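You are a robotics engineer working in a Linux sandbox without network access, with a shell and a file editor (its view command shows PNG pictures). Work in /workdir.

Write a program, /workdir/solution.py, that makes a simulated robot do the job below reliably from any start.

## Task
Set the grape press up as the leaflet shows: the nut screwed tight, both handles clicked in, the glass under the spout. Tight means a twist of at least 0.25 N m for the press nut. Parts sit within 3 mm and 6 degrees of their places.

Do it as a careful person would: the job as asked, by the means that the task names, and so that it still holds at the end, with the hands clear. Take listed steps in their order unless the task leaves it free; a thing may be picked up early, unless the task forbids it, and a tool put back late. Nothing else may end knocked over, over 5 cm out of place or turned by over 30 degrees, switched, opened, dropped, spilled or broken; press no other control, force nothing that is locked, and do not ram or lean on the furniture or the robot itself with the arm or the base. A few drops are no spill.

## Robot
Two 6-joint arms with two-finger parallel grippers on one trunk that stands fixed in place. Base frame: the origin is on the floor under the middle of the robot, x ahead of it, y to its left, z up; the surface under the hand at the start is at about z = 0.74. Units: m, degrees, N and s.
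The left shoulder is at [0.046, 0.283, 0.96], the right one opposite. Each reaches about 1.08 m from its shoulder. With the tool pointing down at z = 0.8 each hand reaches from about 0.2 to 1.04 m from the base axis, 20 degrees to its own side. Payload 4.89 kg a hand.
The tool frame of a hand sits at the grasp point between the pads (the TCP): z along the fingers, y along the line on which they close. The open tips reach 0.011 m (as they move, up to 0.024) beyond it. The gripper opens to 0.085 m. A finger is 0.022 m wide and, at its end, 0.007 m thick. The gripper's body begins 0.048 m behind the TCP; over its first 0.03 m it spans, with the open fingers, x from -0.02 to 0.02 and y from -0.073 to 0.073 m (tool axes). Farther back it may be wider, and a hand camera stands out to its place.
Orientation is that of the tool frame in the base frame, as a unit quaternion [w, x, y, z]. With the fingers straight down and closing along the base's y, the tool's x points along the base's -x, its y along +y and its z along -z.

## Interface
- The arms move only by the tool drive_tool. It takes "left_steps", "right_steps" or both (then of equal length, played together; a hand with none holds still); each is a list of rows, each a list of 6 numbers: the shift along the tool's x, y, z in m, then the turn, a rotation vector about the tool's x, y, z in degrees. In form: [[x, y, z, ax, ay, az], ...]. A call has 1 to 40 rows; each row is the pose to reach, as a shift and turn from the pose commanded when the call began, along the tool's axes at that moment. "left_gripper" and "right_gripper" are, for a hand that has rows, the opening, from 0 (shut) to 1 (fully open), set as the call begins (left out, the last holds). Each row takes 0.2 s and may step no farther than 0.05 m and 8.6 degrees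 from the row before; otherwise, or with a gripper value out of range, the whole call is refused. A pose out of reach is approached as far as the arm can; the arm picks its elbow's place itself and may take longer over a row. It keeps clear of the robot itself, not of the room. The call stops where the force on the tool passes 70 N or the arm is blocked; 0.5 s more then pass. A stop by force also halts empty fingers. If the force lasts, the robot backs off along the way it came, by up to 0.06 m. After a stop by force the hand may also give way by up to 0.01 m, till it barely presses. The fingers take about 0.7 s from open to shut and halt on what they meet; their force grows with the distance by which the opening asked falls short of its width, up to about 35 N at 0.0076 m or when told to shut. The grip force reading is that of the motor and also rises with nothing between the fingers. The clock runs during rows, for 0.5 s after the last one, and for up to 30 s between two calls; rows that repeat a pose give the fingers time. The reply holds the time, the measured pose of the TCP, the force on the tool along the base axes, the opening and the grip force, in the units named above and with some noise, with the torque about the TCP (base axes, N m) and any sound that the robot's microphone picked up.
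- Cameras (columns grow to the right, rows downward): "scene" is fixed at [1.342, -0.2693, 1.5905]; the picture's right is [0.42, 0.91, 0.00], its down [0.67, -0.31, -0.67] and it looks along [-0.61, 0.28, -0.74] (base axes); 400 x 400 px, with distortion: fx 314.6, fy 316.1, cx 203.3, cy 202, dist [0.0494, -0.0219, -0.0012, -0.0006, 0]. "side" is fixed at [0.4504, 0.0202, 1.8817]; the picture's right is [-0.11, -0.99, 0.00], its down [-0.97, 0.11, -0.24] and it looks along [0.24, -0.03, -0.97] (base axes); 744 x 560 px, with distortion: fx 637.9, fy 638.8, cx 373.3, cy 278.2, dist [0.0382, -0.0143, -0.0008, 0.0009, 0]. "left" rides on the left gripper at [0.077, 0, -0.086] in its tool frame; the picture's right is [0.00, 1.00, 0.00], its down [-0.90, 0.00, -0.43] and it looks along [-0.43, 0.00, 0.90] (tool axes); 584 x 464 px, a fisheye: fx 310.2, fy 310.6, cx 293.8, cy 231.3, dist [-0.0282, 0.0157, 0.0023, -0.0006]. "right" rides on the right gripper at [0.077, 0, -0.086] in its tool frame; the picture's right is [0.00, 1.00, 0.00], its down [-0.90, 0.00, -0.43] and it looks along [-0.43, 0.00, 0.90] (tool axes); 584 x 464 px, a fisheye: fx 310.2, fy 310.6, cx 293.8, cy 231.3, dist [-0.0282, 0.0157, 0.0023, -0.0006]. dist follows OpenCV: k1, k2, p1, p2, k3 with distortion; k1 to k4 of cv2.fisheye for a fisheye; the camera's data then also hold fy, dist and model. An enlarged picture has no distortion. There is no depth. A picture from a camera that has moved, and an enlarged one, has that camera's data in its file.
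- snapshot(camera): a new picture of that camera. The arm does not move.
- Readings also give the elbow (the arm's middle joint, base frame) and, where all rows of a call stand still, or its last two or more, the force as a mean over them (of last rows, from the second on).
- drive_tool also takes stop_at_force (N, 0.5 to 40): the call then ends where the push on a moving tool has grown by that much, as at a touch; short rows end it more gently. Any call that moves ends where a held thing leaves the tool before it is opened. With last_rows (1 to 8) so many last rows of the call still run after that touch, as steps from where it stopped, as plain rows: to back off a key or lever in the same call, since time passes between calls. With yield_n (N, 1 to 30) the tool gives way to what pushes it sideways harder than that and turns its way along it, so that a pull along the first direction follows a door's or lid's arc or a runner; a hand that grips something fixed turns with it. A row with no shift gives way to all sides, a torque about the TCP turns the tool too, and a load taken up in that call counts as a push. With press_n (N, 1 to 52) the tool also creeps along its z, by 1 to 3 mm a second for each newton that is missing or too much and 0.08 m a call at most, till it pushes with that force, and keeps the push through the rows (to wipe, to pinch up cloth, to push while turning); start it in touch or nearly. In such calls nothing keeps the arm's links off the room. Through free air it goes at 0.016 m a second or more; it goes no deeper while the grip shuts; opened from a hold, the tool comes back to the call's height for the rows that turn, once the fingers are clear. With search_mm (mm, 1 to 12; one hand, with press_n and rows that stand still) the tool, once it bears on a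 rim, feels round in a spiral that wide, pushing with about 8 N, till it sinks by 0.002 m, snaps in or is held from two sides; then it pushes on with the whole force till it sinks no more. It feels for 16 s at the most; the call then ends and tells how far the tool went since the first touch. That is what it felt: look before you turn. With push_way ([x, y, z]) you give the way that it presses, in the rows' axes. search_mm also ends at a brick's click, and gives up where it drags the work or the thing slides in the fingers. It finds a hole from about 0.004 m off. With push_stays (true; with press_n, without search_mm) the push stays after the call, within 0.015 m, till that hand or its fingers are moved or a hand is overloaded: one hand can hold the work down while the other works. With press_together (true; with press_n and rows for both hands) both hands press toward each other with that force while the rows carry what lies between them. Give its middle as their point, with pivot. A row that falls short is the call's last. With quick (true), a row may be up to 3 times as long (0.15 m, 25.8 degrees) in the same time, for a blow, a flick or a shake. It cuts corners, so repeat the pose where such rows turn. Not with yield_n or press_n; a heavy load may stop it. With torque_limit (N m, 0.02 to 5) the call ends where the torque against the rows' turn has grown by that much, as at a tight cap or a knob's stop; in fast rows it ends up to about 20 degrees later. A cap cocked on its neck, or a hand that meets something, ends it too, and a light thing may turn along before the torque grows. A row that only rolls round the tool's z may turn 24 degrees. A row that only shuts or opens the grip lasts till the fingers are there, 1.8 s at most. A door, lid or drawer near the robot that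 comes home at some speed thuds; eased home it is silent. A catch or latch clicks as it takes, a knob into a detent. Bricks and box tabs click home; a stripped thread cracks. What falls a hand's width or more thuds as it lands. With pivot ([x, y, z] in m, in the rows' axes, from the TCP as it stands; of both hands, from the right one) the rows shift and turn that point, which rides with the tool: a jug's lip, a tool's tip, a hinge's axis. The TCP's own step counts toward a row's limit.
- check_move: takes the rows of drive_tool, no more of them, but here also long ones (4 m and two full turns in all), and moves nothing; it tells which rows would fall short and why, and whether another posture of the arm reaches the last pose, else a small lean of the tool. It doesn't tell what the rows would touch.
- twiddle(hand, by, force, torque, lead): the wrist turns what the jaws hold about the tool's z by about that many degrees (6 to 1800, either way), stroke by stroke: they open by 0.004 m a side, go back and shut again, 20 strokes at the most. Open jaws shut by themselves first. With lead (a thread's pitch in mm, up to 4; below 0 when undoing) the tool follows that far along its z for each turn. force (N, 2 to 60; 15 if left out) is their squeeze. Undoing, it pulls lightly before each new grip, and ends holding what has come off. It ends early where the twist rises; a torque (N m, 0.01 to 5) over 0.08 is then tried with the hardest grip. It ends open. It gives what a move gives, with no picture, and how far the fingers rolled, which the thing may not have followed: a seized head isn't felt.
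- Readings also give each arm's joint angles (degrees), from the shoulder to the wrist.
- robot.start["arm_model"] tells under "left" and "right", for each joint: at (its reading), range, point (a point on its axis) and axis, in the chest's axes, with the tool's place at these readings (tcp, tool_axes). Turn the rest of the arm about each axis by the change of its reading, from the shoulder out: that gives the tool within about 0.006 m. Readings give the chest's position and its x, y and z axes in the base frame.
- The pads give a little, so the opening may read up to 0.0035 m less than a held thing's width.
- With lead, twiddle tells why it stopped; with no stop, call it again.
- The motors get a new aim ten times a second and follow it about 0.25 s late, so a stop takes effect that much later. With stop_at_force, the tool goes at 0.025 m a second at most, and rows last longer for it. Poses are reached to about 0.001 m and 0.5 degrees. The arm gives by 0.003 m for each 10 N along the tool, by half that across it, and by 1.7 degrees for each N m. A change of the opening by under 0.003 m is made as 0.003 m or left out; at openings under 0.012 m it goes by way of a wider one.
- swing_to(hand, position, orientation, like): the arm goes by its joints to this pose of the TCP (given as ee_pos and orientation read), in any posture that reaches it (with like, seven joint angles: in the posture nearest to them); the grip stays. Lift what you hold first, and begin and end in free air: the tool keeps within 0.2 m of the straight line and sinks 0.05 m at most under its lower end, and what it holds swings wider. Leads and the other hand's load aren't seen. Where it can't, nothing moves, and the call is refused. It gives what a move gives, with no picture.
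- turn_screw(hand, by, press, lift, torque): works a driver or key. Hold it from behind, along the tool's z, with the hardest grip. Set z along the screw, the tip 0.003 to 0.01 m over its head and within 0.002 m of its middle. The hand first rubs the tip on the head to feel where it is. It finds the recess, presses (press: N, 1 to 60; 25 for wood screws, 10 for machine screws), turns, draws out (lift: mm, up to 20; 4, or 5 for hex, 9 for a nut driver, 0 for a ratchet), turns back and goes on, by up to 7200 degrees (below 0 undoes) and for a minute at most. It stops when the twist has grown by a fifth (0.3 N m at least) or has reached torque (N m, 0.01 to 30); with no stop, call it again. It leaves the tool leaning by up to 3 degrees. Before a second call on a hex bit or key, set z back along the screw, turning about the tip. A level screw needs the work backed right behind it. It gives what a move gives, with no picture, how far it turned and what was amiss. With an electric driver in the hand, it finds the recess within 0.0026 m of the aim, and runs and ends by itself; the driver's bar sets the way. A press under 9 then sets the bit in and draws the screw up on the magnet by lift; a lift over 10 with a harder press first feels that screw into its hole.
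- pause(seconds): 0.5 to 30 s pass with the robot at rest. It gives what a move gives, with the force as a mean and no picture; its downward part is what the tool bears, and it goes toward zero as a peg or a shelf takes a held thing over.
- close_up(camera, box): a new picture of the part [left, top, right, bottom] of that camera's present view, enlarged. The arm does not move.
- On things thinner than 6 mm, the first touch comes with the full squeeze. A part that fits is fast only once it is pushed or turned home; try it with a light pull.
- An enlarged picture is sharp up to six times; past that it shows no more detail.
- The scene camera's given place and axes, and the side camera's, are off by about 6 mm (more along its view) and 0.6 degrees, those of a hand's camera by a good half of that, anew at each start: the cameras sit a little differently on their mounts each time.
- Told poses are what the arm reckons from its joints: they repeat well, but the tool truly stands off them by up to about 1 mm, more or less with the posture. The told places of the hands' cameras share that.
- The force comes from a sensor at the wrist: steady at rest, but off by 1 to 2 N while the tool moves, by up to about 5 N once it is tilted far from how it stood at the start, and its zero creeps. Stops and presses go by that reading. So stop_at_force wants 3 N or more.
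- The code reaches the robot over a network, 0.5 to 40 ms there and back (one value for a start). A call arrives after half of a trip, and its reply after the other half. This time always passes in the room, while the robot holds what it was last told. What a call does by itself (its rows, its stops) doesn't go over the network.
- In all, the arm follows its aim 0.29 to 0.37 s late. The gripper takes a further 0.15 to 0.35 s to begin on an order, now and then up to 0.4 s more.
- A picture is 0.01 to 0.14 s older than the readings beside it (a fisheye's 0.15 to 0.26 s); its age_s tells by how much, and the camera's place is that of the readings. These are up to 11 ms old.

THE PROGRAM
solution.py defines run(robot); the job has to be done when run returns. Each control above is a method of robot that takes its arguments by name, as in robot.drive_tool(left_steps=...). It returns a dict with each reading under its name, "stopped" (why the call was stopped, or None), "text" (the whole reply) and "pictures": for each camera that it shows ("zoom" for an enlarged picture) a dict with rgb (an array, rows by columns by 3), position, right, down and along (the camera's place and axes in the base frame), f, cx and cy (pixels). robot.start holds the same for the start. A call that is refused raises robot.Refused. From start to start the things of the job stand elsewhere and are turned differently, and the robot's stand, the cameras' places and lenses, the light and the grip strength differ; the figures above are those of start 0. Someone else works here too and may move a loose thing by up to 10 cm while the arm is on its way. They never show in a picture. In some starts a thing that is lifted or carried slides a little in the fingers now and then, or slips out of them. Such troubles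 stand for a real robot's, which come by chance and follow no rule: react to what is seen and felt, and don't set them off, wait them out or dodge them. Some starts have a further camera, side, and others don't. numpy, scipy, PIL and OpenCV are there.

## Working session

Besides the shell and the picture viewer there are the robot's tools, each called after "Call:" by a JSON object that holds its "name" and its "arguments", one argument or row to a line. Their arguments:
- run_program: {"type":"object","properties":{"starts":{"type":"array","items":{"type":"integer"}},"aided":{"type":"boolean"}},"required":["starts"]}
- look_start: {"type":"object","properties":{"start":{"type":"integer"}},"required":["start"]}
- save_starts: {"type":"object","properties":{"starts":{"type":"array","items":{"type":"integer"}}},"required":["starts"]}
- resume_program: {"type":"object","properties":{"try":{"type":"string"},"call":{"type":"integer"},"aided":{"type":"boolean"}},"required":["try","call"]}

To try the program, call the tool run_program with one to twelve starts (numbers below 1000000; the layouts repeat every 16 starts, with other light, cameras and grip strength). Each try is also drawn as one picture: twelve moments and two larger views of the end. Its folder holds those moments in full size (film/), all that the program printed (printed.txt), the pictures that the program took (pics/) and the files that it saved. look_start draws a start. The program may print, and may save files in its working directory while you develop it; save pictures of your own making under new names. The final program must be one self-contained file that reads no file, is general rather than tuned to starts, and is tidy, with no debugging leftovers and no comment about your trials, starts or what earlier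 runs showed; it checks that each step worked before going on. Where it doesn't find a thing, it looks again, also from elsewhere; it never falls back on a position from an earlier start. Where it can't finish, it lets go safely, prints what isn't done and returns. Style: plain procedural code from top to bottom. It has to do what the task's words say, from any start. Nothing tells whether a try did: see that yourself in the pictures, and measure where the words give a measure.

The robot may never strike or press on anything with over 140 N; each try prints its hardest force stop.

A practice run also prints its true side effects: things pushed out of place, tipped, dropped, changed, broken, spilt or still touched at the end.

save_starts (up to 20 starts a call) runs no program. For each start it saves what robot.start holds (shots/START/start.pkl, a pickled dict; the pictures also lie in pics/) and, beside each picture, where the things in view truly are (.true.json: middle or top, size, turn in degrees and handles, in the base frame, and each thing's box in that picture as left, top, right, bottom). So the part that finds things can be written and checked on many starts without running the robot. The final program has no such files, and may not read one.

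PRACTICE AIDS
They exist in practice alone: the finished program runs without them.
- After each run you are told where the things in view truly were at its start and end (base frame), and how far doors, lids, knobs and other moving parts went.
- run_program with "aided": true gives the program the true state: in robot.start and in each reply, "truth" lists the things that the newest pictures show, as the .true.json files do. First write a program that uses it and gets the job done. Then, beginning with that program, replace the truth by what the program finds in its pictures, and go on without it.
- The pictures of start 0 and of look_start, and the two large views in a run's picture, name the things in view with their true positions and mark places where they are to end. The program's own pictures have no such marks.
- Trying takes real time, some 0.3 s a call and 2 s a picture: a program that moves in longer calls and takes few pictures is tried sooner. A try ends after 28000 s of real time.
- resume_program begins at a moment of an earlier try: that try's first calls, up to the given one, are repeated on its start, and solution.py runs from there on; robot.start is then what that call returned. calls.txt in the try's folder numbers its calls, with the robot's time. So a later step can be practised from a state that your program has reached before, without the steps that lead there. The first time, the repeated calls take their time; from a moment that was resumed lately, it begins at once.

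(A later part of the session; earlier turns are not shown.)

```bash
cd /workdir && cat src/45_search.py src/50_arm.py
```

```text
# ---------------------------------------------------------------- searching pictures for things

BINS = 8
LEVEL = 0.005


def thin_edges(view, mask):
    """The pixels on a picture's edges, the edges' directions there and their strengths from 0 to 1."""
    xx, xy, yy = (cv2.GaussianBlur((a * b).sum(2), (0, 0), 1.0)
                  for a, b in ((view.dx, view.dx), (view.dx, view.dy), (view.dy, view.dy)))
    size = np.hypot(xx - yy, 2 * xy) ** 0.5
    angle = 0.5 * np.arctan2(2 * xy, xx - yy)
    normal = np.dstack([np.cos(angle), np.sin(angle)])
    pixels = np.indices(size.shape, np.float32)[::-1].transpose(1, 2, 0)
    beside = np.maximum(*(cv2.remap(size, pixels + side * normal, None, cv2.INTER_LINEAR) for side in BOTH))
    around = cv2.dilate(size, np.ones((9, 9), np.uint8))
    keep = (mask > 0) & (size >= beside) & (size > 0.6 * view.floor) & (size > 0.3 * around)
    return pixels[keep], normal[keep][:, ::-1] * (1, -1), size[keep] ** 2 / (size[keep] ** 2 + (1.5 * view.floor) ** 2)


def on_long_line(pixels, tangents, length):
    """Which of these edge pixels line up with more than so many others."""
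    long = np.zeros(len(pixels), bool)
    for angle in np.radians(np.arange(0, 180, 0.4)):
        normal = np.array([np.cos(angle), np.sin(angle)])
        along = np.flatnonzero(np.abs(tangents @ normal) < 0.15)
        lane = (pixels[along] @ normal + 1000).astype(int)
        counts = np.convolve(np.bincount(lane, minlength=1), (1, 1, 1), "same")
        long[along[counts[lane] > length]] = True
    return long


def open_ground(view, covers):
    """A mask of the pixels that neither the fingers nor these sets of triangles cover."""
    mask = np.zeros(view.rgb.shape[:2], np.uint8)
    mask[4:-4, 4:-4] = 1
    for triangles in [view.screens, *covers]:
        ahead = (apply(inverse(view.camera), triangles)[..., 2] > 0.02).all(1)
        for corners in project(view, triangles[ahead]).astype(np.int32):
            cv2.fillConvexPoly(mask, corners, 0)
    return cv2.erode(mask, np.ones((7, 7), np.uint8))


def edge_volume(views, low, high, cell, covers=(), longest=None):
    """How well the views agree on a level edge, by height, direction and place within a box.
    Straight edges over the longest length hardly count."""
    shape = np.ceil((high - low)[:2] / cell).astype(int)
    heights = np.arange(low[2], high[2] + LEVEL, LEVEL)
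    total = np.zeros((len(heights), BINS, *shape), np.float32)
    seen = np.zeros((len(heights), 1, *shape), np.float32)
    places = np.indices(shape).transpose(1, 2, 0) * cell + low[:2]
    for view in views:
        mask = open_ground(view, covers)
        pixels, tangents, strength = thin_edges(view, mask)
        if longest:
            strength[on_long_line(pixels, tangents, longest * view.f / (view.camera[2, 3] - low[2]))] *= 0.3
        way = on_level(view, pixels + tangents, low[2]) - on_level(view, pixels, low[2])
        bins = np.arctan2(way[:, 1], way[:, 0]) * BINS / np.pi
        for level, height in enumerate(heights):
            cells = np.round((on_level(view, pixels, height) - low)[:, :2] / cell).astype(int)
            inside = ((cells >= 0) & (cells < shape)).all(1)
            marks = np.zeros((BINS, *shape), np.float32)
            for near in (np.floor(bins), np.floor(bins) + 1):
                share = strength * np.minimum(1.4 * (1 - np.abs(bins - near)), 1)
                np.maximum.at(marks, (near[inside].astype(int) % BINS, *cells[inside].T), share[inside].astype(np.float32))
            marks = np.array([np.minimum(2.2 * cv2.GaussianBlur(mark, (0, 0), 1.0), 1) for mark in marks])
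            total[level] += np.maximum(marks - 0.5 * np.roll(marks, BINS // 2, 0), 0)
            at = project(view, np.dstack([places, np.full(shape, height)])).astype(np.float32)
            seen[level] += cv2.remap(mask, at, None, cv2.INTER_NEAREST)
    return Record(marks=(200 * total / (seen + 0.4)).astype(np.uint16), low=low, cell=cell)


def top_outline(model, axes, count):
    """Points and directions on the edges that the model, turned so, shows from above: so many that run
    lengthwise, then as many that run crosswise."""
    above = Record(camera=frame((0, 0, 3), turn((180, 0, 0))), f=8000, centre=np.array([1000, 1000]),
                   rgb=np.empty((2000, 2000, 0)), screens=np.zeros((0, 3, 3)))
    points, directions = edge_points(above, model, frame(axes=axes), 2000)
    runs = np.abs(directions @ axes.T)
    lengthwise = runs[:, :2].argmax(1) == np.ptp(model.corners @ axes[:2].T, axis=0).argmax()
    groups = [np.flatnonzero(group & (runs[:, 2] < 0.7)) for group in (lengthwise, ~lengthwise)]
    chosen = np.concatenate([group[np.linspace(0, len(group) - 1, count).astype(int)] for group in groups])
    return points[chosen], directions[chosen]


def footprint(volume, model, pose, scale):
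    """The outline in the volume's cells of the model at this pose, scaled about its middle."""
    corners = apply(pose, model.middle + scale * (model.corners - model.middle))
    return cv2.convexHull(np.round((corners - volume.low)[:, 1::-1] / volume.cell).astype(np.int32))


def best_matches(volume, kind, rest, floors, count):
    """The poses of a kind, lying in this rest at one of the floors' heights or leaning, that match the volume best."""
    levels, _, rows, columns = volume.marks.shape
    border = int(2 * kind.model.radius / volume.cell) + 2
    marks = np.pad(volume.marks, ((0, 0), (0, 0), (border, border + 1), (border, 0))).reshape(levels, BINS, -1)
    width = columns + border
    best, winner, poses = np.zeros(rows * width, np.uint16), np.zeros(rows * width, np.uint16), []
    lying, yaws = turn((*rest[:2], 0)), np.arange(*rest[2:], np.degrees(1.7 * volume.cell / kind.model.radius))
    leans = [(np.eye(3), floor) for floor in floors]
    leans += [(turn((0, 0, way)) @ turn((lean, 0, 0)) @ turn((0, 0, -way)), min(floors))
              for lean in kind.leans for way in range(0, 360, 45) if rest in kind.rests]
    points, directions = top_outline(kind.model, lying, 32)
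    for yaw, (lean, floor) in product(yaws, leans):
        axes = turn((0, 0, yaw)) @ lean @ lying
        pose = frame(-axes @ kind.model.middle * (1, 1, 0) + (floor - (kind.model.corners @ axes[2]).min()) * UP, axes)
        at, way = apply(pose, points), directions @ axes.T
        offsets = (np.round(at[:, :2] / volume.cell).astype(int) + border) @ (width, 1)
        heights = np.round((at[:, 2] - volume.low[2]) / LEVEL).astype(int)
        bins = np.round(np.arctan2(way[:, 1], way[:, 0]) * BINS / np.pi).astype(int) % BINS
        sums = np.zeros((2, rows * width), np.uint16)
        for k in np.flatnonzero((heights >= 0) & (heights < levels)):
            sums[k // 32] += marks[heights[k], bins[k], offsets[k]:offsets[k] + rows * width]
        score = sums[0] + np.minimum(*sums)
        winner[score > best] = len(poses)
        np.maximum(best, score, out=best)
        poses.append(pose)
    best, winner = best.reshape(rows, width)[:, :columns].copy(), winner.reshape(rows, width)
    matches = []
    for _ in range(count):
        row, column = np.unravel_index(best.argmax(), best.shape)
        matches.append(shift(*(volume.low[:2] + volume.cell * np.array([row, column]))) @ poses[winner[row, column]])
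        cv2.fillConvexPoly(best, footprint(volume, kind.model, matches[-1], 0.6 if kind.model.radius < 0.1 else 0.1), 0)
        cv2.circle(best, (int(column), int(row)), 4, 0, -1)
    return matches


def erase(volume, thing):
    """Take a thing's own edges out of the volume."""
    volume.marks *= cv2.fillConvexPoly(np.ones(volume.marks.shape[2:], np.uint8), footprint(volume, thing.model, thing.pose, 1), 0)


def views_of(views, model, pose):
    return [view for view in views if in_picture(view, project(view, apply(pose, model.middle)), -20).any()
            or model.radius > 0.1]


def best_fit(views, kind, start, reach, twins=()):
    """The thing of this kind near start, tried also after the twins' turns."""
    spread = (5, 5, 5, 10, 10, 10) if kind.leans else (9, 9, 1, 0.2, 0.2, 5)
    views = views_of(views, kind.model, start)
    poses = [fit_pose(views, kind.model, start @ twin, reach, spread) for twin in [np.eye(4), *twins]]
    pose = max(poses, key=lambda pose: evidence(views, kind.model, pose)) if twins else poses[0]
    return Record(kind=kind, model=kind.model, pose=pose, support=support(views, kind.model, pose))


def pick_out(views, volume, kind, floors, count, others, trust=lambda thing: 1, tumbled=False):
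    """Up to count things of a kind that the views bear out and that don't run into the others.
    Less is made of a part that no two views show whole, and of one that isn't fully trusted."""
    fits = [best_fit(views, kind, match, 2 * volume.cell) for rest in [*kind.rests, *kind.tumbles * tumbled]
            for match in best_matches(volume, kind, rest, floors, 8 + 4 * count if rest in kind.rests else 2)]
    fits = [best_fit(views, kind, fit.pose, 2 * volume.cell, kind.twins) if kind.twins else fit
            for fit in fits if fit.support > 0.6 * kind.least]
    for fit in fits:
        corners = apply(fit.pose, kind.model.corners)
        whole = sum(in_picture(view, project(view, corners)).all() for view in views)
        fit.support *= trust(fit) * ((0.6, 0.85, 1)[min(whole, 2)] if kind.grips else 1)
    found = []
    for thing in sorted(fits, key=lambda thing: -thing.support):
        if len(found) < count and thing.support > kind.least and not any(
                overlap(thing, other) for other in [*others, *found]):
            found.append(thing)
    return found


def overlap(thing, other):
    """Whether a good share of the thing lies within the other's box."""
    local = apply(inverse(other.pose) @ thing.pose, thing.model.skin)
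    inside = np.min([depth_outside(bulk, apply(inverse(bulk.pose), local)) for bulk in other.model.bulks], 0)
    return (inside < (2 * MM if other.model is thing.model else -2 * MM)).mean() > 0.2
# ---------------------------------------------------------------- the arms

FULLY_OPEN = 0.085
LINK_RADIUS = 0.065


def make_arm(job, name):
    """An arm with its lengths, taken from the robot's own model of it."""
    start = job.robot.start
    model, picture = start["arm_model"][name], start["pictures"][name]
    chest = frame(start["chest position"], np.array(start["chest axes"]).T)
    base, shoulder, _, elbow, housing, knuckle, flange = apply(chest, model["point"])
    across, tcp = chest[:3, :3] @ model["axis"][1], apply(chest, model["tcp"])
    way = unit(tcp - flange)
    wrist = tcp + way * ((knuckle - tcp) @ way)
    return Record(job=job, name=name, side=np.sign(base[1]), base=base, offset=(wrist - base) @ across,
                  crank=(shoulder - base) @ across,
                  upper=np.linalg.norm(np.cross(elbow - shoulder, across)),
                  fore=np.linalg.norm(np.cross(housing - elbow, across)),
                  link=np.linalg.norm(wrist - knuckle), length=np.linalg.norm(tcp - wrist),
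                  lens=(picture["f"], np.array([picture["cx"], picture["cy"]]), np.array(picture["rgb"].shape[1::-1])),
                  mount=inverse(tool_pose(start, name)) @ camera_pose(picture), correction=np.eye(4),
                  aim=tool_pose(start, name), opening=FULLY_OPEN, held=None, grip=None, grasp=None)


def tool_pose(reply, name):
    w, x, y, z = reply[name + "_orientation"]
    return frame(reply[name + "_ee_pos"], Rotation.from_quat([x, y, z, w]).as_matrix())


def reading(arm, what):
    return np.array(arm.job.reply[f"{arm.name}_{what}"])


def other_arm(arm):
    return next(other for other in arm.job.arms if other is not arm)


def wrist_frame(arm, place, way):
    """The wrist's place, the directions along and across the arm, and that of the wrist's middle link."""
    wrist = place - arm.length * way
    out = wrist - arm.base
    azimuth = np.arctan2(out[1], out[0]) - np.arcsin(np.clip(arm.offset / np.hypot(out[0], out[1]), -1, 1))
    ahead, across = np.array([np.cos(azimuth), np.sin(azimuth), 0]), np.array([-np.sin(azimuth), np.cos(azimuth), 0])
    return wrist, ahead, across, unit(np.cross(way, across))


def rolled(arm, place, way, roll):
    """The tool's pose for a place, a direction of the fingers and an angle of the last joint."""
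    back = -turn(way * roll) @ wrist_frame(arm, place, way)[3]
    return frame(place, np.array([back, np.cross(way, back), way]).T)


def posture(arm, pose):
    """The last joint's angle, points along the links, and how easy the pose is (below 0: out of reach)."""
    way = pose[:3, 2]
    wrist, ahead, across, link = wrist_frame(arm, pose[:3, 3], way)
    knuckle = wrist - arm.link * link
    housing = knuckle - arm.offset * across
    span = np.linalg.norm(housing - arm.base)
    line = (housing - arm.base) / span
    part = min((span ** 2 + arm.upper ** 2 - arm.fore ** 2) / (2 * span), arm.upper)
    elbow = arm.base + part * line + np.sqrt(arm.upper ** 2 - part ** 2) * np.cross(line, across)
    roll = float(np.degrees(np.arctan2(pose[:3, 1] @ link, -pose[:3, 0] @ link)))
    ease = min((arm.upper + arm.fore - 0.012 - span) / 0.06, (170 - abs(roll)) / 20,
               (65 - abs(angle_between(way, across) - 90)) / 25, (wrist[0] - 0.27) / 0.06, (span - 0.2) / 0.06, 1)
    chain = np.array([arm.base + arm.crank * across, elbow + arm.crank * across, elbow, housing, knuckle, wrist,
                      wrist + 0.06 * way])
    return Record(roll=roll, ease=ease, links=np.linspace(chain[:-1], chain[1:], 6).reshape(-1, 3))


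def hand_at(opening):
    return gripper(round(min(opening, FULLY_OPEN) / MM))


def hand_of(arm):
    return Record(model=hand_at(arm.opening), pose=arm.aim)


def obstacles(arm, *ignored):
    """All that is known to stand about, with the other hand."""
    known = [thing for thing in arm.job.things if thing.pose is not None and thing not in (arm.held, *ignored)]
    return known + [hand_of(other_arm(arm))]


def link_room(stance, other):
    return np.linalg.norm(stance.links[:, None] - other.links, axis=2).min() - 2 * LINK_RADIUS


def stance_room(stance, pose, skin, things, limit):
    """The free room between the things and an arm with these points on its tool, up to limit."""
    limit = min(limit, clearance(stance.links, things, limit + LINK_RADIUS) - LINK_RADIUS)
    return clearance(apply(pose, skin), things, limit) if limit > 0 else limit


def room(arm, pose, skin, things, limit):
    """The free room round the arm, also toward the other one; below 0 if it can't stand so."""
    stance, other = posture(arm, pose), other_arm(arm)
    if stance.ease < 0:
        return -1.0
    return stance_room(stance, pose, skin, things, min(limit, link_room(stance, posture(other, other.aim))))


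def carried_skin(arm, opening):
    """Points on the hand and on what it holds, in the tool's frame. An empty hand is to open so wide."""
    if arm.held:
        return np.concatenate([hand_at(arm.opening).skin[::3], apply(arm.grasp, arm.held.model.skin[::2])])
    return hand_at(opening).skin[::3]


def straight(start, end, step=0.04, angle=7.5):
    """Poses along the straight way from start to end."""
    change = difference(end, start)
    count = int(max(np.linalg.norm(change[:3]) / step, np.degrees(np.linalg.norm(change[3:])) / angle)) + 1
    return [nudged(start, change * (k + 1) / count) for k in range(count)]


def sweep(arm, start, end):
    """Poses along a straight line on which the last joint turns evenly, and so stays within its range."""
    first, last = posture(arm, start).roll, posture(arm, end).roll
    lean = turn_vector(swing(start[:3, 2], end[:3, 2]))
    count = 1
    while True:
        poses = [rolled(arm, start[:3, 3] + (end - start)[:3, 3] * share, turn(lean * share) @ start[:3, 2],
                        first + (last - first) * share) for share in np.linspace(0, 1, count + 1)]
        steps = np.array([difference(b, a) for a, b in zip(poses, poses[1:])])
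        excess = max(np.linalg.norm(steps[:, :3], axis=1).max() / 0.04, np.linalg.norm(steps[:, 3:], axis=1).max() / 0.135)
        if excess <= 1 or count > 150:
            return poses[1:]
        count = int(count * excess) + 1


def route(arm, goal, opening=FULLY_OPEN):
    """The lowest way to goal that stays in reach and clear of everything, or None."""
    things, skin = obstacles(arm), carried_skin(arm, opening)
    ends = (arm.aim, goal)
    rooms = [room(arm, end, skin, things, 0.03) for end in ends]
    if rooms[1] < 0:
        return None

    def free(pose, care):
        need = care * min(0.025, *(0.7 * near - MM + 0.2 * np.linalg.norm((pose - end)[:2, 3])
                                   for near, end in zip(np.maximum(rooms, 0), ends)))
        return room(arm, pose, skin, things, need + MM) >= need

    def above(end, height, pull, plumb):
        place = end[:3, 3] + pull * unit((arm.base - end[:3, 3]) * (1, 1, 0))
        place[2] = max(place[2], height)
        return rolled(arm, place, -UP if plumb else end[:3, 2], posture(arm, end).roll)

    for care, plumb, pull in product((1, 0.4), (False, True), (0, 0.05, 0.11, 0.18)):
        for height in TABLE_HEIGHT + np.array([0, 0.13, 0.19, 0.25, 0.3, 0.35, 0.41]):
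            stops = [arm.aim, above(arm.aim, height, pull, plumb), above(goal, height, pull, plumb), goal]
            legs = [sweep(arm, a, b) for a, b in zip(stops, stops[1:]) if not np.allclose(a, b, atol=1e-4)]
            poses = [pose for leg in legs for pose in leg + leg[-1:]] or [goal]
            if all(free(pose, care) for pose in poses[::-4]) and all(free(pose, care) for pose in poses):
                return poses
    return None


def drive(arm, poses, opening=None, **options):
    """Lead the tool through the poses, in as many calls as they need; returns why it stopped, or None."""
    job = arm.job
    if opening is not None:
        options[arm.name + "_gripper"] = float(np.clip(opening / FULLY_OPEN, 0, 1))
    while poses:
        rows = []
        for pose in poses[:40]:
            step = inverse(arm.aim) @ pose
            row = np.r_[step[:3, 3], turn_vector(step[:3, :3])]
            if np.linalg.norm(row[3:]) > 170:
                break
            rows.append(row.round(6).tolist())
        job.reply = job.robot.drive_tool(**{arm.name + "_steps": rows}, **options)
        last, poses = poses[len(rows) - 1], poses[len(rows):]
        measured, stopped = tool_pose(job.reply, arm.name), job.reply["stopped"]
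        error = difference(measured, last)
        astray = np.linalg.norm(error[:3]) > 2 * MM or np.linalg.norm(error[3:]) > 0.02
        arm.aim = measured if stopped or astray or "press_n" in options else nudged(last, 0.25 * error)
        arm.opening = float(np.clip(reading(arm, "grip_width"), 0, FULLY_OPEN))
        if arm.held:
            part, arm.held.pose = arm.held, measured @ arm.grasp
            if arm.opening < 0.5 * arm.grip.width or "left the tool" in (stopped or ""):
                arm.held = None
                lose(part)
                raise RuntimeError(f"the {part.kind.name} has slipped out of the fingers")
        if stopped:
            return stopped
        if astray and poses:
            poses = straight(arm.aim, poses[0]) + poses[1:]
    return None


def glide(arm, poses, opening=None):
    """Move through free air and come to rest."""
    end = poses[-1]
    for _ in range(3):
        stopped = drive(arm, poses + [end] * 2, opening)
        if stopped:
            raise RuntimeError(f"the {arm.name} arm was stopped: {stopped}")
        if np.linalg.norm((arm.aim - end)[:3, 3]) < 1.5 * MM:
            return
        poses = straight(arm.aim, end, 0.01)
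    raise RuntimeError(f"the {arm.name} arm doesn't get there")


def feel(arm, goal, force, step=0.002):
    """Move straight toward goal until something is touched; returns whether it was."""
    return drive(arm, straight(arm.aim, goal, step, 3) + [goal] * 2, stop_at_force=force) is not None


def press_down(arm, poses, force):
    """Lead the tool through the poses while it bears down with this force."""
    drive(arm, poses, press_n=force, push_way=(-arm.aim[2, :3]).round(4).tolist())


def travel(arm, goal, opening=FULLY_OPEN):
    """Go to goal by a free way, if there is one; returns whether there was."""
    poses = route(arm, goal, opening)
    if poses:
        glide(arm, poses, None if arm.held else opening)
    return bool(poses)


def go_to(arm, goal, opening=FULLY_OPEN):
    """Go to goal, if need be by way of the arm's resting place."""
    if not (travel(arm, goal, opening) or park(arm) and travel(arm, goal, opening)):
        raise RuntimeError(f"there is no free way for the {arm.name} arm")


def park(arm):
    """Take the arm to its resting place; returns whether it is there."""
    goal = rolled(arm, np.array([0.45, 0.52 * arm.side, TABLE_HEIGHT + 0.33]), -UP, 0)
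    return np.linalg.norm((goal - arm.aim)[:3, 3]) < 0.01 or travel(arm, goal)


# ---------------------------------------------------------------- the hand cameras

def look(arm, centre=None, radius=None):
    """A view enlarged on the ball round centre; without one, on all that the fingers leave free."""
    focal, middle, size = arm.lens
    pixel, half = np.array([middle[0], 0.32 * size[1]]), 0.32 * size[1]
    if centre is not None:
        local = apply(inverse(arm.aim @ arm.mount @ arm.correction), centre)
        pixel = middle + focal * np.radians(angle_between(local, UP)) * unit(local[:2])
        half = np.clip(focal * np.arctan(radius / np.linalg.norm(local)), 50, 170)
    pixel = np.clip(pixel, half, size - 1 - half)
    box = [int(round(edge)) for edge in np.r_[pixel - half, pixel + half]]
    view = make_view(arm.job.robot.close_up(camera=arm.name, box=box)["pictures"]["zoom"])
    view.tool = frame(reading(arm, "ee_pos"), view.camera[:3, :3] @ arm.mount[:3, :3].T)
    view.camera = view.tool @ arm.mount @ arm.correction
    view.screens = apply(view.tool, hand_at(arm.opening).screens)
    return view


def vantage(arm, target, distance, azimuth, slant):
    """The tool's pose from which its camera sees target along azimuth, slant degrees from the vertical."""
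    axes = turn((0, 0, azimuth)) @ turn((0, 180 + 12 - slant, 0))
    sight = axes @ turn((0, -12, 0)) @ UP
    return frame(target - distance * sight - axes @ arm.mount[:3, 3], axes)
```

```bash
cd /workdir && cat src/60_find.py
```

```text
# ---------------------------------------------------------------- looking at things

def covers_of(job, thing):
    """The triangles of all that may hide some of this thing."""
    near = [other for other in job.things if other is not thing and other.pose is not None
            and other.model not in (TABLE, BOARD) and not other.model.clear
            and np.linalg.norm(centre_of(other) - centre_of(thing)) < other.model.radius + thing.model.radius + 0.12]
    near += [hand_of(arm) for arm in job.arms if arm.held is thing]
    return np.concatenate([np.zeros((0, 3, 3))] + [apply(other.pose, other.model.triangles) for other in near])


def screened(job, views, thing):
    covers = covers_of(job, thing)
    return [changed(view, screens=np.concatenate([view.screens, covers])) for view in views]


def vantages(arm, thing, distance, slants, count):
    """Free poses with a good sight of the thing that differ as much as they can, the nearest first."""
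    things, skin, covers = obstacles(arm), carried_skin(arm, FULLY_OPEN), covers_of(arm.job, thing)
    marks = apply(thing.pose, thing.model.skin[::len(thing.model.skin) // 40])
    poses = [vantage(arm, centre_of(thing), distance, azimuth, slant) for azimuth in range(-180, 180, 30) for slant in slants]
    poses = [pose for pose in poses if posture(arm, pose).ease > 0.3 and room(arm, pose, skin, things, 0.03) > 0.025]
    if not poses:
        return []
    sight = np.array([1 - hidden((pose @ arm.mount)[:3, 3], marks, covers).mean() for pose in poses])
    rolls = np.array([posture(arm, pose).roll for pose in poses])
    apart = np.array([[angle_between((a @ arm.mount)[:3, 2], (b @ arm.mount)[:3, 2]) for b in poses] for a in poses])
    apart = np.minimum(apart, 55) - np.abs(rolls) / 30
    here = posture(arm, arm.aim).roll
    chosen = [int(np.argmax(sight - np.abs(rolls - here) / 900))]
    while len(chosen) < min(count, len(poses)):
        chosen.append(int(np.argmax(apart[chosen].min(0) * sight)))
    return [poses[k] for k in sorted(chosen, key=lambda k: rolls[k], reverse=bool(here > rolls[chosen].mean()))]


def gather(arm, poses, *focus):
    """Views from those of the poses to which there is a free way."""
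    return [look(arm, *focus) for pose in poses if travel(arm, pose)]


def close_views(arm, thing, slants, count, radius):
    """Views from several sides of the ball with this radius round a thing."""
    for distance in (0.2, 0.26, 0.33):
        poses = vantages(arm, thing, distance, slants, count)
        if len(poses) == count:
            break
    return gather(arm, poses, centre_of(thing), radius)


def overview(arm, targets, distance):
    """Wide views of these places from high above."""
    poses = []
    for target in targets:
        choice = [vantage(arm, np.array(target), distance, 0, slant) for slant in range(12, 50, 5)]
        poses += [pose for pose in choice if posture(arm, pose).ease > 0.2][:1]
    return gather(arm, poses)


def refit(job, views, thing, twins=()):
    """Correct a thing's pose by close views; returns whether they show it."""
    views = screened(job, views, thing)
    found = best_fit(views, thing.kind, thing.pose, 0.005, twins)
    borne = sorted(support([view], thing.model, found.pose) for view in views)
    print("refit", thing.kind.name, show(found.pose), round(found.support, 2), np.round(borne, 2))
    if len(views) < 2 or found.support < 0.9 * thing.kind.least or borne[-2] < 0.6 * thing.kind.least:
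        return False
    thing.pose = found.pose
    return True


def call_arm(job, place):
    """The arm on whose side of the press this place lies; the other one is sent out of its way."""
    arm = job.arms[0 if place[1] > job.press.pose[1, 3] else 1]
    park(other_arm(arm))
    return arm


# ---------------------------------------------------------------- the press

def on_press(job, part):
    return inverse(job.press.pose) @ part.pose


def set_press(job, pose):
    """Note where the press is, and with it all that is mounted on it."""
    for part in job.parts:
        if part.seat:
            part.pose = pose @ on_press(job, part)
    job.press.pose = pose


def refit_press(job, views, reach, mounted=()):
    """Correct the press's pose by views of it and of these mounted parts; returns whether all views show it."""
    model = joined([Record(model=FINE_PRESS, pose=np.eye(4))]
                   + [Record(model=part.model, pose=on_press(job, part)) for part in mounted if not part.model.clear])
    views = screened(job, views, job.press)
    spread = (reach / MM, reach / MM, 0.7, 0.15, 0.15, reach / MM / 2)
    pose = fit_pose(views, model, job.press.pose, reach, spread, 1200)
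    borne = [support([view], model, pose, 1200, 1.6) for view in views]
    print("press", step_text(pose, job.press.pose), np.round(borne, 2))
    if not views or min(borne) < 0.33:
        return False
    set_press(job, pose)
    return True


def find_press(arm):
    job = arm.job
    for x, y in ((0.66, 0.03), (0.56, 0.12), (0.76, 0.12), (0.66, -0.1)):
        views = overview(arm, [(x, y * arm.side, TABLE_HEIGHT + 0.1)], 0.42)
        volume = edge_volume(views, np.array([0.3, -0.4, TABLE_HEIGHT]), np.array([1.0, 0.4, TABLE_HEIGHT + 0.15]), 0.004)
        found = pick_out(views, volume, PRESS_KIND, [TABLE_HEIGHT], 1, [])
        if found:
            print("found press", show(found[0].pose), round(found[0].support, 2))
            return set_press(job, found[0].pose)
    raise RuntimeError("the press isn't to be seen")


def sight_press(arm):
    """See from several sides where the press stands; if it has moved far, find it anew."""
    job = arm.job
    for _ in range(3):
        views = gather(arm, vantages(arm, job.press, 0.32, (12, 32, 50), 3), centre_of(job.press), 0.125)
        if refit_press(job, views, 0.002) or refit_press(job, views, 0.014):
            return
        find_press(arm)
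    raise RuntimeError("the press can't be made out")


def calibrate(arm):
    """Find how the arm's camera truly sits on its mount, from views of the press."""
    job, loose = arm.job, (20, 20, 1, 0.1, 0.1, 5)
    for _ in range(4):
        find_press(arm)
        poses = vantages(arm, job.press, 0.3, (12, 32, 55), 4) + vantages(arm, job.press, 0.23, (12, 32), 3)[::-1]
        views = gather(arm, poses, centre_of(job.press), 0.125)
        pose = fit_pose(views, PRESS, job.press.pose, 0.014, loose, 500, True)
        pose = fit_pose(views, FINE_PRESS, pose, 0.002, loose, 1200, True)
        borne = [support([view], FINE_PRESS, pose, 1200) for view in views]
        print("calibration", arm.name, np.round(borne, 2))
        if len(views) > 3 and min(borne) > max(0.3, 0.6 * max(borne)):
            arm.correction = inverse(views[0].tool @ arm.mount) @ views[0].camera
            return set_press(job, pose)
    raise RuntimeError(f"the {arm.name} camera can't be calibrated")


# ---------------------------------------------------------------- the things on the table

NEAR_PLACES = ((0.54, 0.2), (0.69, 0.2), (0.84, 0.2), (0.84, 0.36), (0.69, 0.36), (0.54, 0.36))
ALL_PLACES = ((0.44, 0.02), (0.44, 0.17), (0.6, 0.17), (0.76, 0.17), (0.9, 0.02), (0.9, 0.17), (0.9, 0.33), (0.76, 0.33),
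              (0.76, 0.47), (0.6, 0.47), (0.6, 0.33), (0.44, 0.33), (0.44, 0.47))


def survey(arm, places):
    """Wide views of places on the arm's side of the table, told by their x and their way out from the press."""
    middle = arm.job.press.pose[1, 3]
    return overview(arm, [(x, middle + arm.side * y, TABLE_HEIGHT) for x, y in places], 0.39)


def search_box(views):
    """The corners of the space above the table that these views show."""
    corners = np.concatenate([on_level(view, [(0, 0), (0, 1), (1, 0), (1, 1)] * np.array(view.rgb.shape[1::-1]), TABLE_HEIGHT)
                              for view in views])
    return (np.r_[np.maximum(corners.min(0)[:2], (0.3, -0.7)), TABLE_HEIGHT],
            np.r_[np.minimum(corners.max(0)[:2], (1.1, 0.7)), TABLE_HEIGHT + 0.07])


def busy_patterns(job):
    """The triangles of the basket and the print, whose many edges would mislead a search."""
    return [apply(thing.pose, top.triangles) for thing, top in ((job.press, PRESS_TOP), (job.leaflet, LEAFLET_TOP))
            if thing.pose is not None]


def find_leaflet(job, views):
    """Find the leaflet anew; returns whether it was found."""
    volume = edge_volume(views, *search_box(views), 0.003, [apply(job.press.pose, PRESS_TOP.triangles)])
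    for found in pick_out(views, volume, LEAFLET_KIND, [TABLE_HEIGHT], 1, [job.press]):
        job.leaflet.pose = found.pose
        print("found leaflet", show(found.pose), round(found.support, 2))
    return job.leaflet.pose is not None


def find_boards(job, views):
    """Find the two parts boards, which bear the stands and the holder."""
    def trust(board):
        return 1 if any(clearance(fixture.pose[None, :3, 3], [board], 0.01) < 0.008
                        for fixture in job.fixtures if fixture.pose is not None) else 0.5

    volume = edge_volume(views, *search_box(views), 0.003, busy_patterns(job))
    for board, found in zip(job.boards, pick_out(views, volume, BOARD_KIND, [TABLE_HEIGHT], 2, [job.press], trust)):
        board.pose = frame((*found.pose[:2, 3], TABLE_HEIGHT), found.pose[:3, :3])
        print("found board", show(board.pose), round(found.support, 2))


def find_parts(job, views, kinds=SEARCH_ORDER, tumbled=None):
    """Find those parts, and their holders, whose places aren't known. One kind may have tumbled any way up."""
    def trust(part):
        return 0.85 ** sum(kind is part.kind and np.linalg.norm(centre_of(part) - place) < 0.02 for kind, place in job.doubts)

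    if not views:
        return
    volume = edge_volume(views, *search_box(views), 0.002, busy_patterns(job), 0.16)
    small = job.parts + job.fixtures
    for thing in small:
        if thing.pose is not None and thing not in [arm.held for arm in job.arms]:
            erase(volume, thing)
    for kind in kinds:
        missing = [thing for thing in small if thing.kind is kind and thing.pose is None]
        if missing:
            floors = [TABLE_HEIGHT + BOARD_HEIGHT] + [TABLE_HEIGHT] * bool(kind.grips)
            known = [thing for thing in job.things if thing.pose is not None and thing.model is not TABLE]
            for thing, found in zip(missing, pick_out(views, volume, kind, floors, len(missing), known, trust, kind is tumbled)):
                thing.pose = found.pose
                erase(volume, thing)
                print("found", kind.name, show(thing.pose), round(found.support, 2))


def search_round(job, place, kind):
    corners = ((-0.06, -0.07), (0.06, -0.07), (0.06, 0.07), (-0.06, 0.07))
    views = overview(call_arm(job, place), [(place[0] + x, place[1] + y, TABLE_HEIGHT) for x, y in corners], 0.36)
    find_parts(job, views, tumbled=kind)


def search_table(job, kind=None):
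    views = []
    for arm in job.arms:
        park(other_arm(arm))
        views += survey(arm, ALL_PLACES)
    find_parts(job, views, tumbled=kind)
    if job.grate.pose is None:
        job.grate.pose = job.holder.pose


def grounded(job, part, pose):
    """The pose, made to rest on the table, a board or the press's base if the part seems sunk into one."""
    ground = [thing for thing in job.things if thing.model in (TABLE, BOARD, PRESS) and thing.pose is not None]
    plumb = max((side * axis for axis in pose[:3, :3].T for side in BOTH), key=lambda axis: axis[2])
    middle = frame(apply(pose, part.model.middle))
    flat = middle @ frame(axes=swing(plumb, UP)) @ inverse(middle) @ pose if angle_between(plumb, UP) < 4 else pose
    sunk = -clearance(apply(flat, part.model.skin), ground, 0)
    lifted = raised(flat, sunk)
    return lifted if sunk > 0 and clearance(apply(lifted, part.model.skin), ground, 0) > -0.2 * MM else pose


def lose(part):
    part.last_seen, part.pose, part.seat = centre_of(part), None, None


def locate(job, kind):
    """A loose part of this kind, the arm that is to take it, and close views of it."""
    searched = False
    for _ in range(8):
        loose = [part for part in job.parts if part.kind is kind and not part.seat]
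        known = [part for part in loose if part.pose is not None]
        lost = [part for part in loose if part.pose is None and part.last_seen is not None]
        if lost:
            place, lost[0].last_seen = lost[0].last_seen, None
            search_round(job, place, kind)
        elif known:
            part = min(known, key=lambda part: len(part.tried) + np.linalg.norm(on_press(job, part)[:2, 3]))
            arm = call_arm(job, centre_of(part))
            views = close_views(arm, part, (15, 30, 45), 2, part.model.radius + 0.02)
            if refit(job, views, part, kind.twins):
                part.pose = grounded(job, part, part.pose)
                return part, arm, views
            job.doubts.append((kind, centre_of(part)))
            lose(part)
        elif searched:
            break
        else:
            search_table(job, kind)
            searched = True
    raise RuntimeError(f"no loose {kind.name} is to be seen")
```

```bash
cd /workdir && cat src/70_hold.py
```

```text
# ---------------------------------------------------------------- planning grips

TAKING_SPARE = 0.012
LEAVING_SPARE = 0.008
BACK = shift(z=-0.045)
LIFT = 0.05


def merit(arm, poses, opening, things):
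    """How well the hand fits at these poses: by its least room, its ease and its roll. None if it doesn't."""
    stances = [posture(arm, pose) for pose in poses]
    ease, free = min(stance.ease for stance in stances), 0.006
    for pose in poses if ease > 0.05 else ():
        free = room(arm, pose, hand_at(opening).skin, things, free)
        if free < 0.0008:
            return None
    return -0.004 / free + 2 * min(ease, 0.6) - abs(stances[0].roll) / 300 if ease > 0.05 else None


def holds(arm, part, pose, grips, spare, offsets=(LIFT * UP,)):
    """The grips with which the hand fits round the part at this pose and at these offsets from it, each with
    its merit and the fingers' opening, for each of the poses that are the same to the part; the best first."""
    things, found = obstacles(arm, part), []
    if len(part.kind.alike) > 2 and angle_between(pose[:3, 2], UP) > 2:
        level = unit(np.cross(UP, pose[:3, 2]))
        pose = frame(pose[:3, 3], np.array([np.cross(level, pose[:3, 2]), level, pose[:3, 2]]).T)
    for grip, alike in product(grips, part.kind.alike):
        tool = pose @ alike @ grip.pose
        poses = [tool, tool @ shift(z=-0.02), tool @ BACK] + [shift(*offset) @ tool for offset in offsets]
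        for opening, fine in ((grip.width + spare, 0), (grip.width + spare / 2, 2)) if tool[2, 2] < -0.2 else ():
            worth = merit(arm, poses, opening, things)
            if worth is not None:
                worth -= fine + grip.cost + 3 * part.tried.count(grip)
                found.append(Record(grip=grip, pose=pose @ alike, opening=opening, merit=worth))
                break
    return sorted(found, key=lambda hold: -hold.merit)


def fingertip_poses(arm, point, away, offsets, things):
    """Poses that lay the tips of the shut fingers on a point from above, if need be slanting in the level
    direction away, and that are free at these offsets too; the best first."""
    found = []
    for slant, roll in product((0, 12, 24, 36), range(-120, 121, 20)):
        way = unit(np.tan(np.radians(slant)) * unit(away) - UP)
        tool = rolled(arm, point - way * tip_reach(0), way, roll)
        worth = merit(arm, [shift(*offset) @ tool for offset in [0.002 * UP, *offsets]], 0, things)
        if worth is not None:
            found.append((worth - slant / 12, tool))
    return [tool for _, tool in sorted(found, key=lambda pair: -pair[0])]


def best_per_grip(found):
    return {hold.grip: hold for hold in found[::-1]}


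def plans_between(starts, ends):
    """Pairs of holds with the same grip, the best first."""
    ends = best_per_grip(ends)
    plans = [(start, ends[start.grip]) for start in starts if start.grip in ends]
    return sorted(plans, key=lambda plan: -plan[0].merit - plan[1].merit)


def free_places(arm, part):
    """Poses in which the part could be put down on the freest spots of the arm's parts board."""
    job = arm.job
    boards = [board for board in job.boards if board.pose is not None and (board.pose - job.press.pose)[1, 3] * arm.side > 0]
    things = [thing for thing in obstacles(arm, part) if thing.model not in (TABLE, BOARD)]
    spots = [apply(board.pose, (x, y, BOARD_HEIGHT)) for board in boards
             for x in np.linspace(-0.085, 0.085, 5) for y in np.linspace(-0.07, 0.07, 5)]
    free = [clearance(spot + np.outer((0.01, 0.05, 0.1), UP), things, 0.13) for spot in spots]
    poses = []
    for k, yaw in product(np.argsort(free)[::-1][:4], range(0, 360, 45)):
        axes = turn((0, 0, yaw)) @ turn((*part.kind.rests[0][:2], 0))
        pose = frame(spots[k] - axes @ part.model.middle * (1, 1, 0) - (part.model.corners @ axes[2]).min() * UP, axes)
        if clearance(apply(pose, part.model.skin), things, 0.011) > 0.01:
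            poses.append(pose)
    return poses


def plans_aside(arm, part, starts, ends=None):
    """Plans that put the part on the board; if ends are given, so that it can be taken there for one of them."""
    choices = []
    for pose in free_places(arm, part):
        plans = plans_between(starts, holds(arm, part, pose, best_per_grip(starts), LEAVING_SPARE))
        onward = plans
        if plans and ends:
            onward = plans_between(holds(arm, part, pose, best_per_grip(ends), TAKING_SPARE), ends)
        if onward:
            choices.append((sum(hold.merit for hold in plans[0] + onward[0]), plans))
        if len(choices) == 6:
            break
    return max(choices, key=lambda choice: choice[0], default=(0, []))[1]


def hands_apart(first, second):
    """Whether two hands, each a tool's pose and an opening, can come and go without touching."""
    hands = [Record(model=hand_at(first[1]), pose=first[0] @ shift(z=-way)) for way in (0, 0.02, 0.045)]
    return all(clearance(apply(second[0] @ shift(z=-way), hand_at(second[1]).skin), hands, 0.004) > 0.003
               for way in (0, 0.02, 0.045))


def meetings(giver, part, given, wanted):
    """Poses of a part in the air at which both arms can hold it, at these poses in its frame; the best first."""
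    job, taker = giver.job, other_arm(giver)
    across = unit(given[:3, 2] - wanted[:3, 2])
    normal = unit(np.cross(across, given[:3, 2] + wanted[:3, 2] - 0.25 * given[:3, 0] - 0.15 * wanted[:3, 0]))
    level = np.array([-giver.side * Y, -UP, giver.side * X]).T @ np.array([across, np.cross(normal, across), normal])
    choices = []
    for x, y, z, yaw, lean in product((0.55, 0.67), (0.28, -0.28), (0.2, 0.27, 0.34), range(-60, 61, 20), (0, 25, 50, -25)):
        axes = turn((0, 0, yaw)) @ turn((0, -lean, 0)) @ level
        pose = frame((x, job.press.pose[1, 3] + y, TABLE_HEIGHT + z) - axes @ part.model.middle, axes)
        tools = ((giver, pose @ given), (taker, pose @ wanted), (giver, pose @ given @ BACK), (taker, pose @ wanted @ BACK))
        ease = min(posture(arm, tool).ease for arm, tool in tools)
        if ease > 0.2 and all(tool[2, 2] < 0.2 for _, tool in tools):
            choices.append((min(ease, 0.7) - 3 * z - abs(lean) / 250 - max(tool[2, 2] for _, tool in tools) / 2, pose))
    things = obstacles(giver, part)[:-1]
    free = (pose for _, pose in sorted(choices, key=lambda choice: -choice[0])
            if link_room(posture(giver, pose @ given), posture(taker, pose @ wanted)) > 0.03
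            and all(stance_room(posture(arm, tool), tool, hand_at(FULLY_OPEN).skin[::3], things, 0.04) > 0.03
                    for arm, tool in ((giver, pose @ given), (taker, pose @ wanted))))
    return list(islice(free, 3))


def plans_across(giver, part, starts, ends):
    """Plans by which the other arm gets the part from the giver's hand, held as one of the ends needs it."""
    plans = []
    pairs = product(best_per_grip(starts).values(), best_per_grip(ends).values(), part.kind.alike)
    for start, end, alike in sorted(pairs, key=lambda pair: -pair[0].merit - pair[1].merit):
        given, wanted = start.grip.pose, alike @ end.grip.pose
        opening = end.grip.width + TAKING_SPARE
        if angle_between(given[:3, 2], wanted[:3, 2]) > 60 and hands_apart((given, start.opening), (wanted, opening)):
            for pose in meetings(giver, part, given, wanted):
                plans.append((start, end, pose, changed(end, pose=pose @ alike, opening=opening)))
        if len(plans) > 8:
            break
    return plans


# ---------------------------------------------------------------- taking and putting down

def let_go(arm, opening):
    """Open the fingers and draw them back."""
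    arm.held = None
    drive(arm, [arm.aim] * 3, opening)
    glide(arm, straight(arm.aim, arm.aim @ BACK, 0.015))


def seize(arm, part, hold, views=()):
    """Look at the part once more from close by, and close the fingers on it."""
    grip, part.pose = hold.grip, hold.pose
    part.tried.append(grip)
    print("hold", round(hold.merit, 2), round(grip.cost, 2), round(hold.opening - grip.width, 3), grip.pose[:3].round(3).tolist())
    go_to(arm, part.pose @ grip.pose @ BACK, hold.opening)
    last = [look(arm, centre_of(part), part.model.radius + 0.01)]
    spread = (5, 5, 5, 5, 5, 5) if views else (0.7, 0.7, 0.7, 1, 1, 1)
    views = screened(arm.job, [*views, *last, *last], part)
    pose = fit_pose(views, part.model, part.pose, 0.002, spread)
    borne = support(views[-1:], part.model, pose, slack=2.5)
    print("before taking", step_text(pose, part.pose), round(borne, 2))
    if borne < 0.7 * part.kind.least:
        lose(part)
        raise RuntimeError(f"the {part.kind.name} has moved")
    if len(part.kind.alike) > 2:
        pose[:3, :3] = swing(part.pose[:3, 2], pose[:3, 2]) @ part.pose[:3, :3]
    part.pose = grounded(arm.job, part, pose)
    goal = part.pose @ grip.pose
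    blocked = feel(arm, goal, 5, 0.004) and np.linalg.norm((arm.aim - goal)[:3, 3]) > 0.003
    short = (inverse(arm.aim) @ goal)[2, 3]
    if not blocked:
        drive(arm, [arm.aim] * 4, 0)
    print("grip", arm.opening, round(short * 1000, 1), reading(arm, "gripper_force"), reading(arm, "wrist_force"))
    if blocked or not -0.004 < arm.opening - grip.width < 0.003:
        let_go(arm, hold.opening)
        raise RuntimeError(f"the fingers didn't get round the {part.kind.name}")
    arm.held, arm.grip, arm.grasp = part, grip, shift(z=short) @ inverse(grip.pose)
    part.tried.remove(grip)


def take(arm, part, plans, views):
    """Seize the part and lift it, by the first plan to which there is a way; returns that plan."""
    plan = next((plan for plan in plans[:8] if route(arm, plan[0].pose @ plan[0].grip.pose @ BACK, plan[0].opening)), plans[0])
    seize(arm, part, plan[0], views)
    part.source = part.pose
    glide(arm, straight(arm.aim, raised(arm.aim, LIFT), 0.01))
    return plan


def check_hold(arm):
    """See how the held part sits in the fingers, and whether it has slid; returns whether it could be made out."""
    part, start, borne = arm.held, arm.grasp, 0
    view = look(arm, centre_of(part), part.model.radius + 0.01)
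    own = [changed(view, camera=arm.mount @ arm.correction, screens=hand_at(arm.opening).screens)]
    text = []
    for span in (0.3, 4, 10):
        grasp = fit_pose(own, part.model, start, max(span, 1.5) * MM, (span, 0.3, span, 0.3, 2 * span, 1))
        better = support(own, part.model, grasp, slack=2.5)
        text += [step_text(grasp, start), round(better, 2)]
        if better > 1.5 * borne:
            arm.grasp, borne = grasp, better
            text.append("SLID" * (span > 1))
        if borne > 0.6:
            break
    print("in hand", *text)
    part.pose = view.tool @ arm.grasp
    return borne > 0.65 * part.kind.least


def put_down(arm, pose, opening):
    """Put the held part down at this pose."""
    part = arm.held
    go_to(arm, raised(pose, LIFT) @ inverse(arm.grasp))
    check_hold(arm)
    glide(arm, straight(arm.aim, raised(pose, LIFT) @ inverse(arm.grasp), 0.01))
    if not feel(arm, raised(pose, 0.01) @ inverse(arm.grasp), 5, 0.004):
        feel(arm, raised(arm.aim, -0.03), 3, 0.001)
    let_go(arm, opening)
    print("put down", part.kind.name, show(part.pose))


def put_aside(arm):
    """Put the held part on a free spot of the board or, failing that, back where it came from."""
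    start = Record(grip=changed(arm.grip, pose=inverse(arm.grasp)), merit=0)
    plans = plans_aside(arm, arm.held, [start])
    put_down(arm, plans[0][1].pose if plans else arm.held.source, arm.grip.width + LEAVING_SPARE)


def hand_over(giver, part, plans, views):
    """Take the part with one arm and pass it to the other; returns the hold that it is to end in."""
    taker, start = other_arm(giver), take(giver, part, plans, views)[0]
    for _, end, pose, hold in [plan for plan in plans if plan[0] is start]:
        if travel(giver, pose @ inverse(giver.grasp)) and route(taker, hold.pose @ hold.grip.pose @ BACK, hold.opening):
            check_hold(giver)
            seize(taker, part, changed(hold, pose=part.pose @ inverse(pose) @ hold.pose))
            let_go(giver, start.opening)
            park(giver)
            return end
    raise RuntimeError(f"the hands can't meet to turn the {part.kind.name} over")


def drag(arm, part):
    """Lay the finger tips on a part that the fingers don't fit round, and draw it into the open."""
    things, skin, centre = obstacles(arm, part), apply(part.pose, part.model.skin), centre_of(part)
    top = np.r_[centre[:2], skin[np.linalg.norm((skin - centre)[:, :2], axis=1) < 0.012, 2].max()]
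    inward = unit(np.r_[arm.job.press.pose[:2, 3] + (0, 0.28 * arm.side), centre[2]] - centre)
    standing = [thing for thing in things if thing.model not in (TABLE, BOARD)]
    ways = [turn((0, 0, angle)) @ (0.045 * X) for angle in range(0, 360, 30)]
    for way in sorted(ways, key=lambda way: -clearance(top + way + np.outer((0.03, 0.1), UP), standing, 0.1) - 0.3 * way @ inward):
        tools = fingertip_poses(arm, top, -way, [0.03 * UP, way], things)
        if tools and all(clearance(skin + share * way + 3 * MM * UP, things, MM) > 0 for share in (0.3, 0.6, 1)):
            print("drag", part.kind.name, way.round(3), show(tools[0]))
            go_to(arm, raised(tools[0], 0.03), 0)
            if feel(arm, raised(tools[0], -0.008), 3):
                press_down(arm, straight(arm.aim, shift(*way) @ arm.aim, 0.003), 4)
            glide(arm, straight(arm.aim, raised(arm.aim, 0.03), 0.01))
            return lose(part)


def fetch(job, seat):
    """Take a part for this seat; if need be, put it down elsewhere first or pass it from hand to hand.
    Returns the arm that has it and the hold that it is to end in."""
    offsets = seat.way @ job.press.pose[:3, :3].T
    for _ in range(4):
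        part, near, views = locate(job, seat.kind)
        starts, ends = {}, {}
        for arm in (near, other_arm(near)):
            park(other_arm(arm))
            ends[arm] = holds(arm, part, job.press.pose @ goal_of(job, seat), part.kind.grips, LEAVING_SPARE, offsets)
            starts[arm] = holds(arm, part, part.pose, part.kind.grips, TAKING_SPARE)
            print("holds", arm.name, len(starts[arm]), len(ends[arm]))
            if plans := plans_between(starts[arm], ends[arm]):
                return arm, take(arm, part, plans, views)[1]
        for arm in starts:
            if plans := ends[arm] and plans_aside(arm, part, starts[arm], ends[arm]):
                park(other_arm(arm))
                end = take(arm, part, plans, views)[1]
                put_down(arm, end.pose, end.opening)
                break
            if plans := plans_across(arm, part, starts[arm], ends[other_arm(arm)]):
                park(other_arm(arm))
                return other_arm(arm), hand_over(arm, part, plans, views)
        else:
            if None in part.tried and any(ends.values()):
                park(other_arm(near))
                drag(near, part)
            part.tried.append(None)
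    raise RuntimeError(f"there is no way to hold the {seat.kind.name}")


# ---------------------------------------------------------------- mounting

PROBES = np.array([(0, 0), (1, 0), (-1, 0), (0, 1), (0, -1), (2, 0), (-2, 0), (1, 1), (-1, -1), (1, -1), (-1, 1)]) * 1.1 * MM


def seat_tool(arm, goal, offset=(0, 0, 0)):
    """The tool's pose with the held part at goal, shifted by offset; both in the press's frame."""
    return arm.job.press.pose @ shift(*offset) @ goal @ inverse(arm.grasp)


def height_over(arm, goal):
    return (on_press(arm.job, arm.held) - goal)[2, 3]


def check_seat(arm, goal):
    """Look at the held part, then at the press round goal; returns whether the press could be made out."""
    job = arm.job
    if not check_hold(arm):
        raise RuntimeError(f"the {arm.held.kind.name} doesn't sit well in the fingers")
    view = look(arm, apply(job.press.pose, goal[:3, 3] * (0.7, 0.7, 0.8)), 0.1)
    return refit_press(job, [view], 0.003, [part for part in job.parts if part.seat])


def bring(arm, seat, goal):
    """Carry the held part along the seat's way in, looking at both ends of it; returns whether that way was free."""
    go_to(arm, seat_tool(arm, goal, seat.way[0]))
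    if not check_seat(arm, goal):
        sight_press(arm)
        go_to(arm, seat_tool(arm, goal, seat.way[0]))
        check_hold(arm)
    if any(feel(arm, seat_tool(arm, goal, offset), 6, 0.006) for offset in seat.way[1:]):
        return False
    check_seat(arm, goal)
    return not feel(arm, seat_tool(arm, goal, seat.way[-1]), 6)


def settle(arm, seat, goal):
    """Lower the held part into its seat; where it lands on a rim, lift it and try a little to the side.
    Returns whether it is in."""
    for number, probe in enumerate(PROBES):
        tool = seat_tool(arm, goal @ shift(*probe), seat.way[-1] * (1, 1, 0))
        if number:
            glide(arm, [raised(arm.aim, 3 * MM), raised(tool, height_over(arm, goal) + 3 * MM)])
        feel(arm, raised(tool, -seat.slack), 4, 0.001)
        print("touch", round(height_over(arm, goal) * 1000, 1), reading(arm, "wrist_force"))
        if height_over(arm, goal) < seat.slack:
            return True
    return False


def slide_in(arm, goal):
    """Slide the held part, which stands on the press's base, to its goal."""
    glide(arm, [raised(arm.aim, MM)])
    feel(arm, raised(seat_tool(arm, goal), height_over(arm, goal)), 3, 0.001)
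    feel(arm, raised(arm.aim, -3 * MM), 3, 0.001)
    print("slid", show(on_press(arm.job, arm.held)), reading(arm, "wrist_force"))


def mount(job, seat):
    """Fetch a part and set it in its seat; returns the arm that did."""
    arm, hold = fetch(job, seat)
    part, goal = arm.held, inverse(job.press.pose) @ hold.pose
    for _ in range(2):
        if bring(arm, seat, goal) and settle(arm, seat, goal):
            if seat.way[-1][0]:
                slide_in(arm, goal)
            let_go(arm, hold.opening)
            part.seat, part.fast, part.proven, part.tried = seat, False, False, []
            return arm
        glide(arm, straight(arm.aim, raised(arm.aim, max(seat.way[-1][2] - height_over(arm, goal), 0.005)), 0.005))
    part.tried.append(hold.grip)
    raise RuntimeError(f"the {part.kind.name} doesn't go in")
```

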